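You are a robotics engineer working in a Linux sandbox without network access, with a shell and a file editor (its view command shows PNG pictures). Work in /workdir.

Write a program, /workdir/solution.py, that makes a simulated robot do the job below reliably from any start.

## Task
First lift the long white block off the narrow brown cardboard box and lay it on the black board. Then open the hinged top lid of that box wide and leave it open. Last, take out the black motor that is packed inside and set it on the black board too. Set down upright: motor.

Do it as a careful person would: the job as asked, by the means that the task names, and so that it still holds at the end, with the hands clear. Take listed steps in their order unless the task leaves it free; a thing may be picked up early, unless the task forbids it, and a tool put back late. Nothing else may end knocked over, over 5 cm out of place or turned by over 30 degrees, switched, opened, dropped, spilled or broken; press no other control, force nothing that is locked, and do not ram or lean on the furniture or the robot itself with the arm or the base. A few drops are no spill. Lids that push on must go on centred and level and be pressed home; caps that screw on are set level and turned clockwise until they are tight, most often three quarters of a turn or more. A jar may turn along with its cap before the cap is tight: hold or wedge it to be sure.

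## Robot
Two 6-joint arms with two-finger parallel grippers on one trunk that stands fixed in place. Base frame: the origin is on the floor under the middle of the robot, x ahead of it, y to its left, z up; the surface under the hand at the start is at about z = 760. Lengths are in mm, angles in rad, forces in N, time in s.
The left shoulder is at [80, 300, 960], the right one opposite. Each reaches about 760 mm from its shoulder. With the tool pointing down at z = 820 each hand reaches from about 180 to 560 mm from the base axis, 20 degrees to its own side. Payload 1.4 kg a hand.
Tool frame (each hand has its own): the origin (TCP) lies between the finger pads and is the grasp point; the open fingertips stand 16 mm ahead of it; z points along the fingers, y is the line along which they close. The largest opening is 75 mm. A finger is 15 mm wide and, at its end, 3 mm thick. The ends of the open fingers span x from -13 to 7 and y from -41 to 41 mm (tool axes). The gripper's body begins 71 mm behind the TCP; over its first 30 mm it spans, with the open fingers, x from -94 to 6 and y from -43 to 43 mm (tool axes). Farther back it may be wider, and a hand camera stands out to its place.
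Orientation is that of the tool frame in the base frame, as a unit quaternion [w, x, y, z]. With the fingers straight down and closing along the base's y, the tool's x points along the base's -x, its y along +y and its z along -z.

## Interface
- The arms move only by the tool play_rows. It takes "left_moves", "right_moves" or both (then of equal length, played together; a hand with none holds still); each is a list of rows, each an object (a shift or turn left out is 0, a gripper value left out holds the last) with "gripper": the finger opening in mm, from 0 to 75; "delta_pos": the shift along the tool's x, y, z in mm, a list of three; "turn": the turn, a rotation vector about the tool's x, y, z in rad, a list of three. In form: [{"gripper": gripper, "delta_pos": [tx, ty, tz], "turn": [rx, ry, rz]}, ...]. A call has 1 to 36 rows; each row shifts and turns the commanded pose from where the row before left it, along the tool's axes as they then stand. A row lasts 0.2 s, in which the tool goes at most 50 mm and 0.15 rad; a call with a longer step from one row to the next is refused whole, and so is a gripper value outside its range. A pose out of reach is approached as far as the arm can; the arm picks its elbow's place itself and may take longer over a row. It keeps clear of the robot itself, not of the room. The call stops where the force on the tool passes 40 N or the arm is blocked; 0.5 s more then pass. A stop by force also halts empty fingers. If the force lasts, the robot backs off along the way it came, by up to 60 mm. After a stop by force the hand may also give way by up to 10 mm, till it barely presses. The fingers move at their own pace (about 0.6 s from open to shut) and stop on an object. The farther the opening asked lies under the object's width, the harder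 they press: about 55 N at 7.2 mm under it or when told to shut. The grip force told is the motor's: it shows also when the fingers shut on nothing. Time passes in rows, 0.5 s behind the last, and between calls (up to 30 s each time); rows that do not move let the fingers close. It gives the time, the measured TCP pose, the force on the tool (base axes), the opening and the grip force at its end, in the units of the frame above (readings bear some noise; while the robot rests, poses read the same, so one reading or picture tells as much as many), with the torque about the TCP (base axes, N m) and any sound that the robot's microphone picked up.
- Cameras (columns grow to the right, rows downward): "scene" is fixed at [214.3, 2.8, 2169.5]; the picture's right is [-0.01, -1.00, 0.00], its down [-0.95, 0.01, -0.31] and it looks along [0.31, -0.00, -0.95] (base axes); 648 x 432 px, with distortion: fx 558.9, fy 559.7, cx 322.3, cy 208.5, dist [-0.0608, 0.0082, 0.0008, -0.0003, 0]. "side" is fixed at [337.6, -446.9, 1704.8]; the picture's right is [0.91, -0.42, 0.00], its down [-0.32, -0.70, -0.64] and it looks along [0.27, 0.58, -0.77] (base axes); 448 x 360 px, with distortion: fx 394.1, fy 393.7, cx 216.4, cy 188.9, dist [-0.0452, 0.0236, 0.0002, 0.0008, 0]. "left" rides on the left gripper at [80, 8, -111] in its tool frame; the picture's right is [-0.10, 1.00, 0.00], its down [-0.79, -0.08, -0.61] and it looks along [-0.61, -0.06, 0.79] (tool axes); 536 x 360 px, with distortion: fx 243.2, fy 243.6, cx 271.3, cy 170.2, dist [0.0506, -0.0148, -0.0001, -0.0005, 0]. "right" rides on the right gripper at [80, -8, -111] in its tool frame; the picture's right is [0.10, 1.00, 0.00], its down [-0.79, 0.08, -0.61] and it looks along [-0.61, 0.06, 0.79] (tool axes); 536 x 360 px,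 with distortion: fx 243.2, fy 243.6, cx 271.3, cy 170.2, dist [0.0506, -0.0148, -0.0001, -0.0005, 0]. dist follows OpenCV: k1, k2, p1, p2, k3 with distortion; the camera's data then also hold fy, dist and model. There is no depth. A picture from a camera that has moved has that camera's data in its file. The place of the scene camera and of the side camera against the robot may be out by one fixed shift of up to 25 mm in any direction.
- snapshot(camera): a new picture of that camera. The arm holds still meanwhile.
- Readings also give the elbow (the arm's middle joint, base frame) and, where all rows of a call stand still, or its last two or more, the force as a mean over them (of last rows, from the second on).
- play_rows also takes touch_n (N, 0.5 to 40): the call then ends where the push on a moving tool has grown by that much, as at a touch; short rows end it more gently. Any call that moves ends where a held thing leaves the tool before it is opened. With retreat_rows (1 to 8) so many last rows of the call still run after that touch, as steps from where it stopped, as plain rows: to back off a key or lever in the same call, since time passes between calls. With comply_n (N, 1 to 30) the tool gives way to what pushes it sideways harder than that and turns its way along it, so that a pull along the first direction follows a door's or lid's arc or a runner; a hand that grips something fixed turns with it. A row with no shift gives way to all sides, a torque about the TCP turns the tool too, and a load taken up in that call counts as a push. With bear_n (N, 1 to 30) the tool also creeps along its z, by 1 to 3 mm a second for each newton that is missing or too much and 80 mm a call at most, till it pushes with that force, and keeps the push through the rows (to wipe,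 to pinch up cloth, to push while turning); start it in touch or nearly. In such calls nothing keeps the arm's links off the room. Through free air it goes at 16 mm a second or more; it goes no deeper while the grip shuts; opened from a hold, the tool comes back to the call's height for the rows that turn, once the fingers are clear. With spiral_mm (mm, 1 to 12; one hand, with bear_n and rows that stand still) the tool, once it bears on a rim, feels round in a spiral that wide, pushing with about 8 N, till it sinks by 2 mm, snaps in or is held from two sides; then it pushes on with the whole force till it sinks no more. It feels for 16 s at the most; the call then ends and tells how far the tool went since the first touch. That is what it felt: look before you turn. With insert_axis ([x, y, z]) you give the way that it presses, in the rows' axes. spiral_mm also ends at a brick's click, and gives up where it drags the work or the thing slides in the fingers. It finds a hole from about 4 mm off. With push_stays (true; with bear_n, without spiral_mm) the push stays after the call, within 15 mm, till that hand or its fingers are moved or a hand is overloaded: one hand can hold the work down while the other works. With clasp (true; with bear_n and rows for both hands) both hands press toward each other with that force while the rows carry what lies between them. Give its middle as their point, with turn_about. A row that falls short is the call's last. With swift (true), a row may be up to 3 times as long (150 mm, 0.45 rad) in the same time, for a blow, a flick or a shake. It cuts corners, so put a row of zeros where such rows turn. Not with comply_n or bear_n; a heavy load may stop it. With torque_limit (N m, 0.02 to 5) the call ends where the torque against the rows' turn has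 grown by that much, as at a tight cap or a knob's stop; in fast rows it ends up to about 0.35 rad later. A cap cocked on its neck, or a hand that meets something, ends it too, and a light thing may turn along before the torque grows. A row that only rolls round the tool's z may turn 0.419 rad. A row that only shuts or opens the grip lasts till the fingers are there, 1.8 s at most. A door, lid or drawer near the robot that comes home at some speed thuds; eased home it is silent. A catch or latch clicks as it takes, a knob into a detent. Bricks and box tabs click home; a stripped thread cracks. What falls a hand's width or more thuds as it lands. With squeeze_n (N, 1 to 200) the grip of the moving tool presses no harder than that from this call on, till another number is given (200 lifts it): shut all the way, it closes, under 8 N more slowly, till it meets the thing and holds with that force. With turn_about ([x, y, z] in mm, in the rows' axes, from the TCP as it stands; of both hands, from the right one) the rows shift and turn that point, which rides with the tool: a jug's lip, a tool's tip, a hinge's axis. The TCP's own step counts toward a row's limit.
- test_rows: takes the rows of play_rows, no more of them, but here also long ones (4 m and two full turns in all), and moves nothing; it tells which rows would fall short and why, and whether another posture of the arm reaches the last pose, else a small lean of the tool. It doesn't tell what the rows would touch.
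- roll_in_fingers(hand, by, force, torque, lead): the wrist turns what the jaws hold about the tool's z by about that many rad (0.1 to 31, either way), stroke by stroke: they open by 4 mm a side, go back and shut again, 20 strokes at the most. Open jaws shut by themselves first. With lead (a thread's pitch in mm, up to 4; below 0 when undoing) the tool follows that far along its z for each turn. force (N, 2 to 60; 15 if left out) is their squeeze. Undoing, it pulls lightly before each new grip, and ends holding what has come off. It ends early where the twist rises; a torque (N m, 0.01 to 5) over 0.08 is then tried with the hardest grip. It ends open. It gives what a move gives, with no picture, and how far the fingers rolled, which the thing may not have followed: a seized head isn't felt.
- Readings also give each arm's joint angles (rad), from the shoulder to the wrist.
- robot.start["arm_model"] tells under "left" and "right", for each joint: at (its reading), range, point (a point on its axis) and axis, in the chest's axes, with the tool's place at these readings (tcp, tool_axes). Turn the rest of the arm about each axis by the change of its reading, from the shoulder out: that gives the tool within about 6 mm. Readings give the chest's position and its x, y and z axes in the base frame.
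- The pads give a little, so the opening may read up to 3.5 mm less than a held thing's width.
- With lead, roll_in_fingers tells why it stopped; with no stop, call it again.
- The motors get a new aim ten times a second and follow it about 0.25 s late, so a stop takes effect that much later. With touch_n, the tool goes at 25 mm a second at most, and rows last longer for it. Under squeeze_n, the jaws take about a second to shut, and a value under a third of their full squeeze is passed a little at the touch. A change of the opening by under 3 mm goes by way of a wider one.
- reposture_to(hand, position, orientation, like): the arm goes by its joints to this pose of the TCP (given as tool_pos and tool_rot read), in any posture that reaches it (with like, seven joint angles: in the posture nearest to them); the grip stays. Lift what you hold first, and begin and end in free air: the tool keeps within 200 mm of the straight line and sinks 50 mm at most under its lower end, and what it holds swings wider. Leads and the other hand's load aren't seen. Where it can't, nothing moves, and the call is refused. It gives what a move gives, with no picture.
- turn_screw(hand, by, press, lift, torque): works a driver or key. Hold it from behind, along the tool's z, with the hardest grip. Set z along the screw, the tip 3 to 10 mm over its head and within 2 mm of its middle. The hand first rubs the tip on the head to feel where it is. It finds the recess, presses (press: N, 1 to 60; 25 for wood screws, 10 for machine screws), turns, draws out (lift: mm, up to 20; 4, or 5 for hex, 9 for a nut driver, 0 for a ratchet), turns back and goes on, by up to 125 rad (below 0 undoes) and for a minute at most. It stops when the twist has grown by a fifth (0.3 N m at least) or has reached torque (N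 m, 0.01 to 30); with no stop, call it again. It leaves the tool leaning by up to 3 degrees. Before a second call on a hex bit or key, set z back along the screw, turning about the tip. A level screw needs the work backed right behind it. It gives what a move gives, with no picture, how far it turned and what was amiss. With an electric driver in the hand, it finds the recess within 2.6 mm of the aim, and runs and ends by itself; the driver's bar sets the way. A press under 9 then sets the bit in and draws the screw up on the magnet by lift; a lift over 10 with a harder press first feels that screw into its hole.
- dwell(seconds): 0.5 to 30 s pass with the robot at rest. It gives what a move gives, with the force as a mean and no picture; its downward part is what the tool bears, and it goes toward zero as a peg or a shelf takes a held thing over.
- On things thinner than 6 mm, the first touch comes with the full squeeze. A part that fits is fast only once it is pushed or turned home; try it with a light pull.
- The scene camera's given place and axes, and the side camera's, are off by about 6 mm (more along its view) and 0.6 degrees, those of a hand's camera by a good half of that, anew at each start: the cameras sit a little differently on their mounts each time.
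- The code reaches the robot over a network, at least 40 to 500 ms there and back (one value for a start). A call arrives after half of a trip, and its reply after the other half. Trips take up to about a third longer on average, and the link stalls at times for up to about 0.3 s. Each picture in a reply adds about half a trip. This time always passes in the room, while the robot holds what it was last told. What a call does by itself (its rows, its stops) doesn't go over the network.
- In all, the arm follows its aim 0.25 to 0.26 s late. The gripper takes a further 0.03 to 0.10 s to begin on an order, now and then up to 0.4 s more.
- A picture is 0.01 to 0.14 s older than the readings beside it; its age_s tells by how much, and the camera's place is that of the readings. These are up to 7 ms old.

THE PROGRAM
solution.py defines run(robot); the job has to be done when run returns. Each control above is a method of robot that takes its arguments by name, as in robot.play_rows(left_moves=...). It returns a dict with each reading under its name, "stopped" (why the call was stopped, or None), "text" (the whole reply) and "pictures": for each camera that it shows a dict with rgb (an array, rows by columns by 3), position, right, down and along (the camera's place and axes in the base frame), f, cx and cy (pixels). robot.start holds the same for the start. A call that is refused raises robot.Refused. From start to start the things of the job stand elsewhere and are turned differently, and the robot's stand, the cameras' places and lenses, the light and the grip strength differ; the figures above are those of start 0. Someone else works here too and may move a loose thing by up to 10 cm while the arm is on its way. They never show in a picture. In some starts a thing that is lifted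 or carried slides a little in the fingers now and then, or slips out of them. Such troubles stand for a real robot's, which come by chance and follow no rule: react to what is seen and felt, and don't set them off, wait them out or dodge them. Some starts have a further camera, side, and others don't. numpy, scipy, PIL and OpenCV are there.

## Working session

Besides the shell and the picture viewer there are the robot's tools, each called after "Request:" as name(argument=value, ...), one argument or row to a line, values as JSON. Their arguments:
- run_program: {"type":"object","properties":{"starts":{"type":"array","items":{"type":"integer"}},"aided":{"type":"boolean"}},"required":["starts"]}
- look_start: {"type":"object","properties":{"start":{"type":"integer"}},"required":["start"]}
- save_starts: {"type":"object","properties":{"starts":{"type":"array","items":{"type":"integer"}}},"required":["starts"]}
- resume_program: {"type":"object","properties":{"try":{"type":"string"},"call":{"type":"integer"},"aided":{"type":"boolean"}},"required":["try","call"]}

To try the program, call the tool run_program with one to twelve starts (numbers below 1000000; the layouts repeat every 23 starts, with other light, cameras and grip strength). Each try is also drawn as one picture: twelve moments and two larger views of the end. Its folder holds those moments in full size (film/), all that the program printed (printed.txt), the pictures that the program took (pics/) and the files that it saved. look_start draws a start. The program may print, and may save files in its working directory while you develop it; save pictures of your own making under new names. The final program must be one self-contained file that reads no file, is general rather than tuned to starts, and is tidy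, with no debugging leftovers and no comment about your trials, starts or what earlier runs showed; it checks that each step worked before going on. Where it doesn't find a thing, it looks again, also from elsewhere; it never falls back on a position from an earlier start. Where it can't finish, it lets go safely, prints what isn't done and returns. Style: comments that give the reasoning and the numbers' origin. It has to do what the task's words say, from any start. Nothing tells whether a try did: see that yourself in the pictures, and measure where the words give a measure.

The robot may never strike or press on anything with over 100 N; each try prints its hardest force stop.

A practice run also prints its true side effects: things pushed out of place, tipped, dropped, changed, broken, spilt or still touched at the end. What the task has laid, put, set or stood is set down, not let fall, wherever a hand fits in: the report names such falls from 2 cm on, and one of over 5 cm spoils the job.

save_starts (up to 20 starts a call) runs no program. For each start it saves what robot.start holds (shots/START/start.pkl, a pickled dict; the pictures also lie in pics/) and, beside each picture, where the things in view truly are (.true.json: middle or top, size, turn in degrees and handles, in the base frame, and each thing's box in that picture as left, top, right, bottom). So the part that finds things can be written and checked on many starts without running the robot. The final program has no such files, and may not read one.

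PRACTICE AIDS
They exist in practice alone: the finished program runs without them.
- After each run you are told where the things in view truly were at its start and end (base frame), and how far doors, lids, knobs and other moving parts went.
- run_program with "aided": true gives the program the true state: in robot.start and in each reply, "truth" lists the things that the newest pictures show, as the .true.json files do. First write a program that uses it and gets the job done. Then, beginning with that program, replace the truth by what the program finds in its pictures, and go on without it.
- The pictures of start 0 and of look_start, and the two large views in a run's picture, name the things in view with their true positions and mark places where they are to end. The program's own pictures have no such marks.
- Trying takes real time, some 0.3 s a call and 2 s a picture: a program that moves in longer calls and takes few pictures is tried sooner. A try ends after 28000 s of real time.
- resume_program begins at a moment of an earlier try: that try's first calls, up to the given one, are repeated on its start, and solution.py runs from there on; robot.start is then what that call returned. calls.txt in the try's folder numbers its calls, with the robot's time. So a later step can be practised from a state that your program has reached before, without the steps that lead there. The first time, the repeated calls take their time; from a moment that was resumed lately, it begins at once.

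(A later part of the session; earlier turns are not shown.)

```bash
cd /workdir && sed -n 1,420p solution.py
```

```text
"""Block off the box and on to the board, lid wide open, motor out and on to the board.

The left arm does all of it. The fixed camera tells roughly where box and board are. The hand
camera then fits the outline of each thing just before it is touched, because the arm's readings
are some millimetres and degrees out while lid and shaft leave only two or three millimetres.

Lengths are in mm and angles in degrees. The pose of a thing is (x, y, z of its foot, yaw), in
the base frame as the arm reads it.
"""
from collections import namedtuple
from copy import copy
from itertools import combinations, product

import cv2
import numpy as np
from scipy.ndimage import map_coordinates
from scipy.optimize import least_squares
from scipy.spatial import cKDTree
from scipy.spatial.transform import Rotation

# Measured sizes of the things (length, width, height).
BOX = (196, 71, 113)            # walls only; the lid is hinged at the far end
CARD = 2                        # thickness of the lid
FLAP = 16                       # tuck flap under the lid's free end
BLOCK = (118, 24, 16)
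BLOCK_TIPPED = (118, 16, 24)    # after a fall it may rest on a narrow side
BOARD = (378, 312, 17)
MOTOR = (42, 42, 47)            # body only
MOTOR_TIPPED = (47, 42, 42)     # on its side, with the shaft along x
BOSS, SHAFT = 2, 20             # how far these stand out of the motor's bright plate
CAP = 8                         # thickness of that plate and of its twin at the rear
BOX_FLOOR = 3
TABLE = 760                     # from the robot's data; the hand camera corrects it

# From the gripper's data: the point of the wedge-shaped fingers in the tool frame, and their
# largest opening.
TIP = np.array([6.5, 0, 16])
WIDE = 75
UP = np.array([0, 0, 1.0])


class Unfinished(Exception):
    """A step can't be completed."""


def spin(vector):
    return Rotation.from_rotvec(np.radians(vector)).as_matrix()


def turn(axis, angle):
    return spin(angle * np.eye(3)['xyz'.index(axis)])


def at(pose, points):
    """Points of a thing's own frame in the base frame."""
    return pose[:3] + np.asarray(points, float) @ turn('z', pose[3]).T


def within(pose, points):
    """Points of the base frame in a thing's own frame."""
    return (np.asarray(points, float) - pose[:3]) @ turn('z', pose[3])


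def outside(pose, size, points):
    """How far points lie outside a thing's footprint; below 0 inside it."""
    return (np.abs(within(pose, points)[..., :2]) - np.divide(size[:2], 2)).max(-1)


def wrap(angle, period):
    return (angle + period / 2) % period - period / 2


def ramp(value, low, high):
    return np.clip((value - low) / (high - low), 0, 1)


def cuboid(xs, ys, zs):
    return np.array(list(product(xs, ys, zs)), float)


def corners(size):
    return cuboid((-0.5, 0.5), (-0.5, 0.5), (0, 1)) * size


def grid(size, step):
    """Points all over a rectangle, its edges included."""
    xs, ys = (np.linspace(-side / 2, side / 2, int(side / step) + 1) for side in size[:2])
    return cuboid(xs, ys, [0])


# ---------------------------------------------------------------------------- pictures

class View:
    """A picture and the pose of its camera. A correction of its tilt turns it about pivot."""

    def __init__(self, picture, place, axes, pivot=None):
        # The thresholds on brightness suit a median of 55 to 90; brighter pictures are dimmed.
        self.rgb = np.float32(picture['rgb'] * min(1.0, 90 / np.median(picture['rgb'])))
        self.focal = np.array([picture['f'], picture.get('fy', picture['f'])])
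        self.centre = np.array([picture['cx'], picture['cy']])
        self.dist = picture.get('dist', np.zeros(5))
        self.place, self.axes = place, axes
        self.pivot = place if pivot is None else pivot
        self.clear = np.zeros(self.rgb.shape[:2], np.uint8)
        self.clear[3:-3, 3:-3] = 1

    def pixel(self, points):
        local = (points - self.place) @ self.axes
        # The limits keep points far outside the picture from folding back into it.
        depth = np.maximum(local[..., 2], 1)
        x, y = (np.clip(local[..., i] / depth, -1.6, 1.6) for i in (0, 1))
        k1, k2, p1, p2, k3 = self.dist
        r = np.minimum(x * x + y * y, 2.5)
        gain = 1 + r * (k1 + r * (k2 + r * k3))
        bent = [x * gain + 2 * p1 * x * y + p2 * (r + 2 * x * x),
                y * gain + 2 * p2 * x * y + p1 * (r + 2 * y * y)]
        return np.stack(bent, -1) * self.focal + self.centre

    def hide(self, points, margin=4):
        """Leave out what a convex body with these corners covers, and margin pixels round it."""
        hull = cv2.convexHull(np.int32(self.pixel(points)))
        cv2.fillConvexPoly(self.clear, hull, 0)
        cv2.polylines(self.clear, [hull], True, 0, 2 * margin)

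    def straighten(self, change):
        self.place = self.pivot + spin(change) @ (self.place - self.pivot)
        self.axes = spin(change) @ self.axes

    def shows(self, pixels):
        return sample(self.clear, pixels, 0) > 0


def sample(image, pixels, order=1):
    return map_coordinates(image, [pixels[..., 1], pixels[..., 0]], order=order, mode='nearest')


# Each material gives two maps. The first says from 0 to 1 how likely a pixel is of it and guides
# the search; the second is linear in the colours, so that an edge lies where it changes fastest.
# Typical colours: card (240, 205, 155), table (50, 38, 30), board (62, 65, 65), white is neutral.

def card(rgb):
    r, g, b = rgb.transpose(2, 0, 1)
    return ramp(g, 70, 110) * (0.5 + 0.5 * ramp(r - b, 15, 40)), (r + g) / 2 - 0.2 * b


def shaded_card(rgb):
    """Toward the table the box's walls get less than two thirds of the light."""
    return card(1.6 * rgb)[0], card(rgb)[1]


def white(rgb):
    r, _, b = rgb.transpose(2, 0, 1)
    return ramp(b / (r + 1), 0.72, 0.94) * ramp(b, 85, 125), b - 0.6 * r


def metal(rgb):
    """The motor's caps are white where they mirror the light, else as dull as (130, 120, 110)."""
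    r, _, b = rgb.transpose(2, 0, 1)
    return ramp(b / (r + 1), 0.68, 0.8) * ramp(b, 75, 125), b


def slate(rgb):
    r, g, b = cv2.GaussianBlur(rgb, (0, 0), 1).transpose(2, 0, 1)
    likely = ramp((g + b - 2 * r) / (2 * g + 1), -0.3, 0.25) * ramp(g, 28, 45) * ramp(g, 140, 110)
    return likely, 100 * likely


def foam(rgb):
    """The block's bare ends are less than half as bright as its skin."""
    return ramp(rgb[..., 1] / rgb.max(), 0.7, 0.45), -rgb[..., 1]


def changed(rgb):
    """For the difference of two pictures."""
    size = np.linalg.norm(rgb, axis=2)
    return ramp(size, 10, 30), size


# An edge runs from a to b and has the thing on the side opposite to out. With the normals of its
# two faces given, it counts only where it is part of the silhouette. A slit is a thin dark line.
Edge = namedtuple('Edge', 'a b out count faces slit', defaults=((UP, -UP), False))


class Outline:
    """Points along the edges of a thing, in its own frame, and what the thing is made of.

    A search begins by comparing places span mm inside and outside; that must fit into the thing.
    other is the outline that the thing shows in a less common light.
    """

    def __init__(self, material, edges, span=15, other=None):
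        self.material, self.span, self.other = material, span, other
        self.edge = np.repeat(np.arange(len(edges)), [e.count for e in edges])
        a, b, self.out, _, self.faces, slit = (np.array(v, float)[self.edge] for v in zip(*edges))
        self.slit = slit > 0
        # The last 4 % at either end are left out, as corners are rounded.
        share = np.concatenate([(np.arange(e.count) + 0.5) / e.count for e in edges])
        self.points = a + (b - a) * (0.04 + 0.92 * share)[:, None]
        self.along = (b - a) / np.linalg.norm(b - a, axis=1, keepdims=True)


def top_edges(size, counts, corner=0):
    """The four edges of a cuboid's top."""
    x, y, z = size[0] / 2, size[1] / 2, size[2]
    edges = []
    for s in (1, -1):
        edges.append(Edge((corner - x, s * y, z), (x - corner, s * y, z), (0, s, 0), counts[0]))
        edges.append(Edge((s * x, corner - y, z), (s * x, y - corner, z), (s, 0, 0), counts[1]))
    return edges


def silhouette_edges(size, spacing):
    """The twelve edges of a cuboid."""
    half, edges = np.diag(size) / 2, []
    for i in range(3):
        j, k = (i + 1) % 3, (i + 2) % 3
        for s, t in ((1, 1), (1, -1), (-1, 1), (-1, -1)):
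            middle = half[2] + s * half[j] + t * half[k]
            faces = s * np.eye(3)[j], t * np.eye(3)[k]
            edges.append(Edge(middle - half[i], middle + half[i], sum(faces),
                              round(size[i] / spacing), faces))
    return edges


def sleeve_edges(size):
    """Where the block's white skin ends: at its silhouette, or 2 mm down a dark end that shows."""
    edges = [edge for edge in silhouette_edges(size, 7) if edge.out[2] > 0 or not edge.out[0]]
    for s in (1, -1):
        x, y, z = s * size[0] / 2, size[1] / 2, size[2] - 2
        edges.append(Edge((x, -y, z), (x, y, z), -UP, 6, ((s, 0, 0), (0, 0, 0))))
    return edges


def end_edges():
    """Round the block's dark ends, inside the skin."""
    edges, y, z = [], BLOCK[1] / 2 - 1, BLOCK[2] - 2
    for x in (BLOCK[0] / 2, -BLOCK[0] / 2):
        faces = (x, 0, 0), (0, 0, 0)
        edges += [Edge((x, -y, h), (x, y, h), out, 9, faces) for h, out in ((z, UP), (0, -UP))]
        edges += [Edge((x, s * y, 0), (x, s * y, z), (0, s, 0), 5, faces) for s in (1, -1)]
    return edges


def plate_edges():
    """The silhouette of a standing motor's plate, with the sides that face the camera."""
    edges = []
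    for a, b, out, count, *_ in PLATE:
        edges.append(Edge(a, b, out, count, (out, UP)))
        edges.append(Edge(a - CAP * UP, b - CAP * UP, -UP, count, (out, -UP)))
    return edges


def cap_edges():
    """The two bright strips on top of a motor that lies on its side; its corners are cut off."""
    shifts = [np.array([s * (MOTOR_TIPPED[0] - CAP) / 2, 0, 0]) for s in (1, -1)]
    return [edge._replace(a=edge.a + shift, b=edge.b + shift) for shift in shifts
            for edge in top_edges((CAP, MOTOR_TIPPED[1] - 6, MOTOR_TIPPED[2]), (2, 8))]


def face_edges():
    """Sides and lower edge of a lying motor's plate; their spacing tells how far off it is."""
    x, y, z = -MOTOR_TIPPED[0] / 2, MOTOR_TIPPED[1] / 2, MOTOR_TIPPED[2]
    return [Edge((x, 5 - y, 0), (x, y - 5, 0), -UP, 8),
            *(Edge((x, s * y, 5), (x, s * y, z - 5), (0, s, 0), 8) for s in (1, -1))]


def finger_edges():
    """Ends and outer edges (y, z) of the open fingers' flat face, measured in the hand camera."""
    edges, faces = [], ((1, 0, 0), (-1, 0, 0))
    for s, profile in ((1, ((41.4, 13.8), (45.8, -11), (62.3, -50), (62.2, -62))),
                       (-1, ((41.3, 13.8), (45.6, -11), (63.8, -54), (63.6, -62)))):
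        line = [(TIP[0], s * y, z) for y, z in profile]
        edges += [Edge(a, b, (0, s, 0), n, faces) for a, b, n in zip(line, line[1:], (10, 10, 4))]
        edges.append(Edge((TIP[0], s * 39.6, 16.1), (TIP[0], s * 40.6, 16.1), UP, 5, faces))
    return edges


def on_lid(angle, radius, side=0.0, under=0.0):
    """A point of the lid, in the box's frame; radius counts from the hinge."""
    hinge = np.array([BOX[0] / 2, 0, BOX[2] + CARD / 2])
    return hinge + turn('y', angle) @ [-radius, side, -under]


# A slit shows between the front wall and the shut lid, 2.5 mm behind the wall's outer face.
LID_LENGTH = BOX[0] - 2.5
SLIT = Edge(on_lid(0, LID_LENGTH, -32, 0.5), on_lid(0, LID_LENGTH, 32, 0.5), (-1, 0, 0), 14,
            slit=True)
SHUT_BOX = Outline(card, silhouette_edges((*BOX[:2], BOX[2] + CARD), 8) + [SLIT])
# With the lid up, the front wall's rim stands against the shaded inside, and the far wall's rim no
# longer against the background.
RIM = Edge((CARD - BOX[0] / 2, -28, BOX[2]), (CARD - BOX[0] / 2, 28, BOX[2]), (1, 0, 0), 10)
WALLS = [edge for edge in silhouette_edges(BOX, 8) if tuple(edge.out) != (1, 0, 1)] + [RIM]
OPEN_BOX = Outline(card, WALLS)
BOX_FROM_SIDE = Outline(shaded_card, WALLS, other=OPEN_BOX)
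BOARD_TOP = Outline(slate, top_edges(BOARD, (24, 20)), span=30)
# A shaded side of the block may be as dull as what it lies on, and in glare the lid as white as
# the block.
BLOCK_TOP = Outline(white, top_edges(BLOCK, (17, 4)), span=10)
BLOCK_FLAT = Outline(white, sleeve_edges(BLOCK), span=10, other=BLOCK_TOP)
BLOCK_ON_EDGE = Outline(white, sleeve_edges(BLOCK_TIPPED), span=8)
BLOCK_END = Outline(foam, end_edges(), span=6)
# In the box the motor's plate differs from what is behind it by hue, outside it by brightness.
# There a lit side of it may be as bright as its top.
PLATE = top_edges(MOTOR, (10, 10), corner=5)
MOTOR_IN_BOX = Outline(white, PLATE, span=10)
MOTOR_TOP = Outline(metal, PLATE, span=10, other=Outline(metal, plate_edges(), span=10))
MOTOR_SIDE = Outline(metal, cap_edges(), span=5)
MOTOR_FACE = Outline(metal, cap_edges() + face_edges(), span=5)
FINGERS = Outline(changed, finger_edges(), span=3)


def project(view, outline, state):
    """Pixels of an outline's points, their outward normals and which of them can be seen.

    A state is a pose and two more angles that correct the view's tilt; many may be given at once.
    """
    tilt = spin(state[..., [4, 5, 3]] * [1, 1, 0])
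    axes = tilt @ spin(state[..., 3:4] * UP)
    origin = view.pivot + np.einsum('...ij,...j->...i', tilt, state[..., :3] - view.pivot)
    pixels, ahead, beyond = (
        view.pixel(origin[..., None, :] + (outline.points + shift) @ axes.swapaxes(-1, -2))
        for shift in (0, outline.along, outline.out))
    normals = (ahead - pixels)[..., ::-1] * [-1, 1]
    normals *= np.sign(((beyond - pixels) * normals).sum(-1, keepdims=True))
    normals /= np.linalg.norm(normals, axis=-1, keepdims=True) + 1e-9
    eye = np.einsum('...i,...ij->...j', view.place - origin, axes)[..., None, :] - outline.points
    facing = np.einsum('...ni,nki->...nk', eye, outline.faces) > 0
    return pixels, normals, facing[..., 0] != facing[..., 1]


def slopes(view, outline, state, scale):
    """How many pixels each point moves across its edge when a value changes by its scale."""
    states = state + np.vstack([0 * scale, np.diag(scale) / 100])
    pixels, normals, _ = project(view, outline, states)
    return ((pixels[1:] - pixels[0]) * normals[0]).sum(-1).T * 100


def search(view, outline, guess, spread, count=5000):
    """The state within guess +- spread whose outline best parts the material from the rest.

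    The best of many drawn states are varied round by round, each time by about as many pixels as
    that round's span, over which the contrast across the edges is taken.
    """
    likely = outline.material(view.rgb)[0]
    random = np.random.default_rng(0)
    states = guess + random.uniform(-1, 1, (count, 6)) * spread
    first = outline.span * view.focal[0] / np.linalg.norm(guess[:3] - view.place)
    for span in np.geomspace(max(first, 4), 2.5, 6):
        soft = cv2.GaussianBlur(likely, (0, 0), span / 2.5)
        scores = []
        for part in np.array_split(states, len(states) // 500):
            pixels, normals, rim = project(view, outline, part)
            rim &= ~outline.slit
            inner, outer = (sample(soft, pixels + s * span * normals, 0) for s in (-1, 1))
            # A hidden point speaks neither for a state nor against it.
            contrast = np.where(view.shows(pixels), inner - outer, 0.1)
            scores.append((contrast * rim).sum(1) / np.maximum(rim.sum(1), 1))
        best = states[np.argsort(-np.concatenate(scores))[:40]]
        moves = slopes(view, outline, best[0], spread) / span
        scatter = np.linalg.inv(4 * moves.T @ moves / len(moves) + 8 * np.eye(6))
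        varied = best[random.integers(0, len(best), 1000)]
        varied = varied + random.multivariate_normal(np.zeros(6), scatter, 1000) * spread
        states = np.vstack([best, np.clip(varied, guess - spread, guess + spread)])
    return best[0]


def find_edges(image, pixels, normals, slit, reach):
    """How far along each normal the clearest edge lies, within reach pixels, and its contrast."""
    offsets = np.arange(-reach - 3, reach + 3.01, 0.25)
    lines = pixels[:, None] + normals[:, None] * offsets[:, None]
    across = normals[:, None, ::-1] * [-1, 1]
    profile = sum(sample(image, lines + k * across) for k in (-1.5, 0, 1.5)) / 3
    step = profile[:, 8:-16] - profile[:, 16:-8]
    dip = np.minimum(profile[:, :-24], profile[:, 24:]) - profile[:, 12:-12]
    contrast, offsets = np.where(slit[:, None], dip, step), offsets[12:-12]
    peak = (contrast * (1 - 0.4 * (offsets / reach) ** 2)).argmax(1)
    top = contrast[np.arange(len(peak)), peak]
    weight = np.maximum(contrast - 0.6 * top[:, None], 0)
    weight *= np.abs(offsets - offsets[peak, None]) <= 1.5
    return weight @ offsets / (weight.sum(1) + 1e-9), top


SURE = 0.6                      # share of an outline that must be found where it is expected
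CERTAIN = 0.72                  # and in a wide search, where look-alikes come to about 0.55


# found tells for each point whether it lies on an edge, seen whether it is in view at all.
class Fit(namedtuple('Fit', 'pose tilt found seen')):
    def share(self, least=20):
        """The share of the outline that was found; fewer than least points in view prove less."""
        return self.found.sum() / max(self.seen.sum(), least)


def refine(view, outline, state, guess, spread, reaches):
    """Draw the outline on to the picture's edges. guess +- spread holds what they leave open."""
    image = outline.material(view.rgb)[1]
    for reach in reaches:
        pixels, normals, rim = project(view, outline, state)
        gaps, contrast = find_edges(image, pixels, normals, outline.slit, reach)
        seen = rim & view.shows(pixels)
        # A contrast of 9 is about three times the cameras' grain.
        clear = seen & (contrast > 9) & view.shows(pixels + normals * gaps[:, None])
        moves = slopes(view, outline, state, spread)
        # Reweighted least squares: points far from the others' verdict lose their say.
        width, step = max(0.6, reach / 4), np.zeros(6)
        for loose in (8, 4, 2, 1, 1, 1):
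            weight = clear / (1 + ((gaps - moves @ step) / (loose * width)) ** 2) / width ** 2
            step = np.linalg.solve(moves.T * weight @ moves + 2 * np.eye(6),
                                   moves.T @ (weight * gaps) + 2 * (guess - state) / spread)
        state = state + step * spread
    return Fit(state[:4], state[4:], clear & (np.abs(gaps - moves @ step) < 1.5), seen)


def locate(view, outline, pose, spread, wide=False):
    """Fit an outline near a pose; spread is for x, y, z, yaw and tilt. If wide, search first."""
    guess, spreads = np.r_[pose, 0, 0], np.r_[spread, spread[-1]].astype(float)
    far, near = (14, 8, 5, 3, 2, 2), (5, 4, 3, 2, 2)
    # The search may leave some edges of a large thing many pixels out; on a small one so long a
    # reach would stray to other edges.
    state = search(view, outline, guess, spreads) if wide else guess
```

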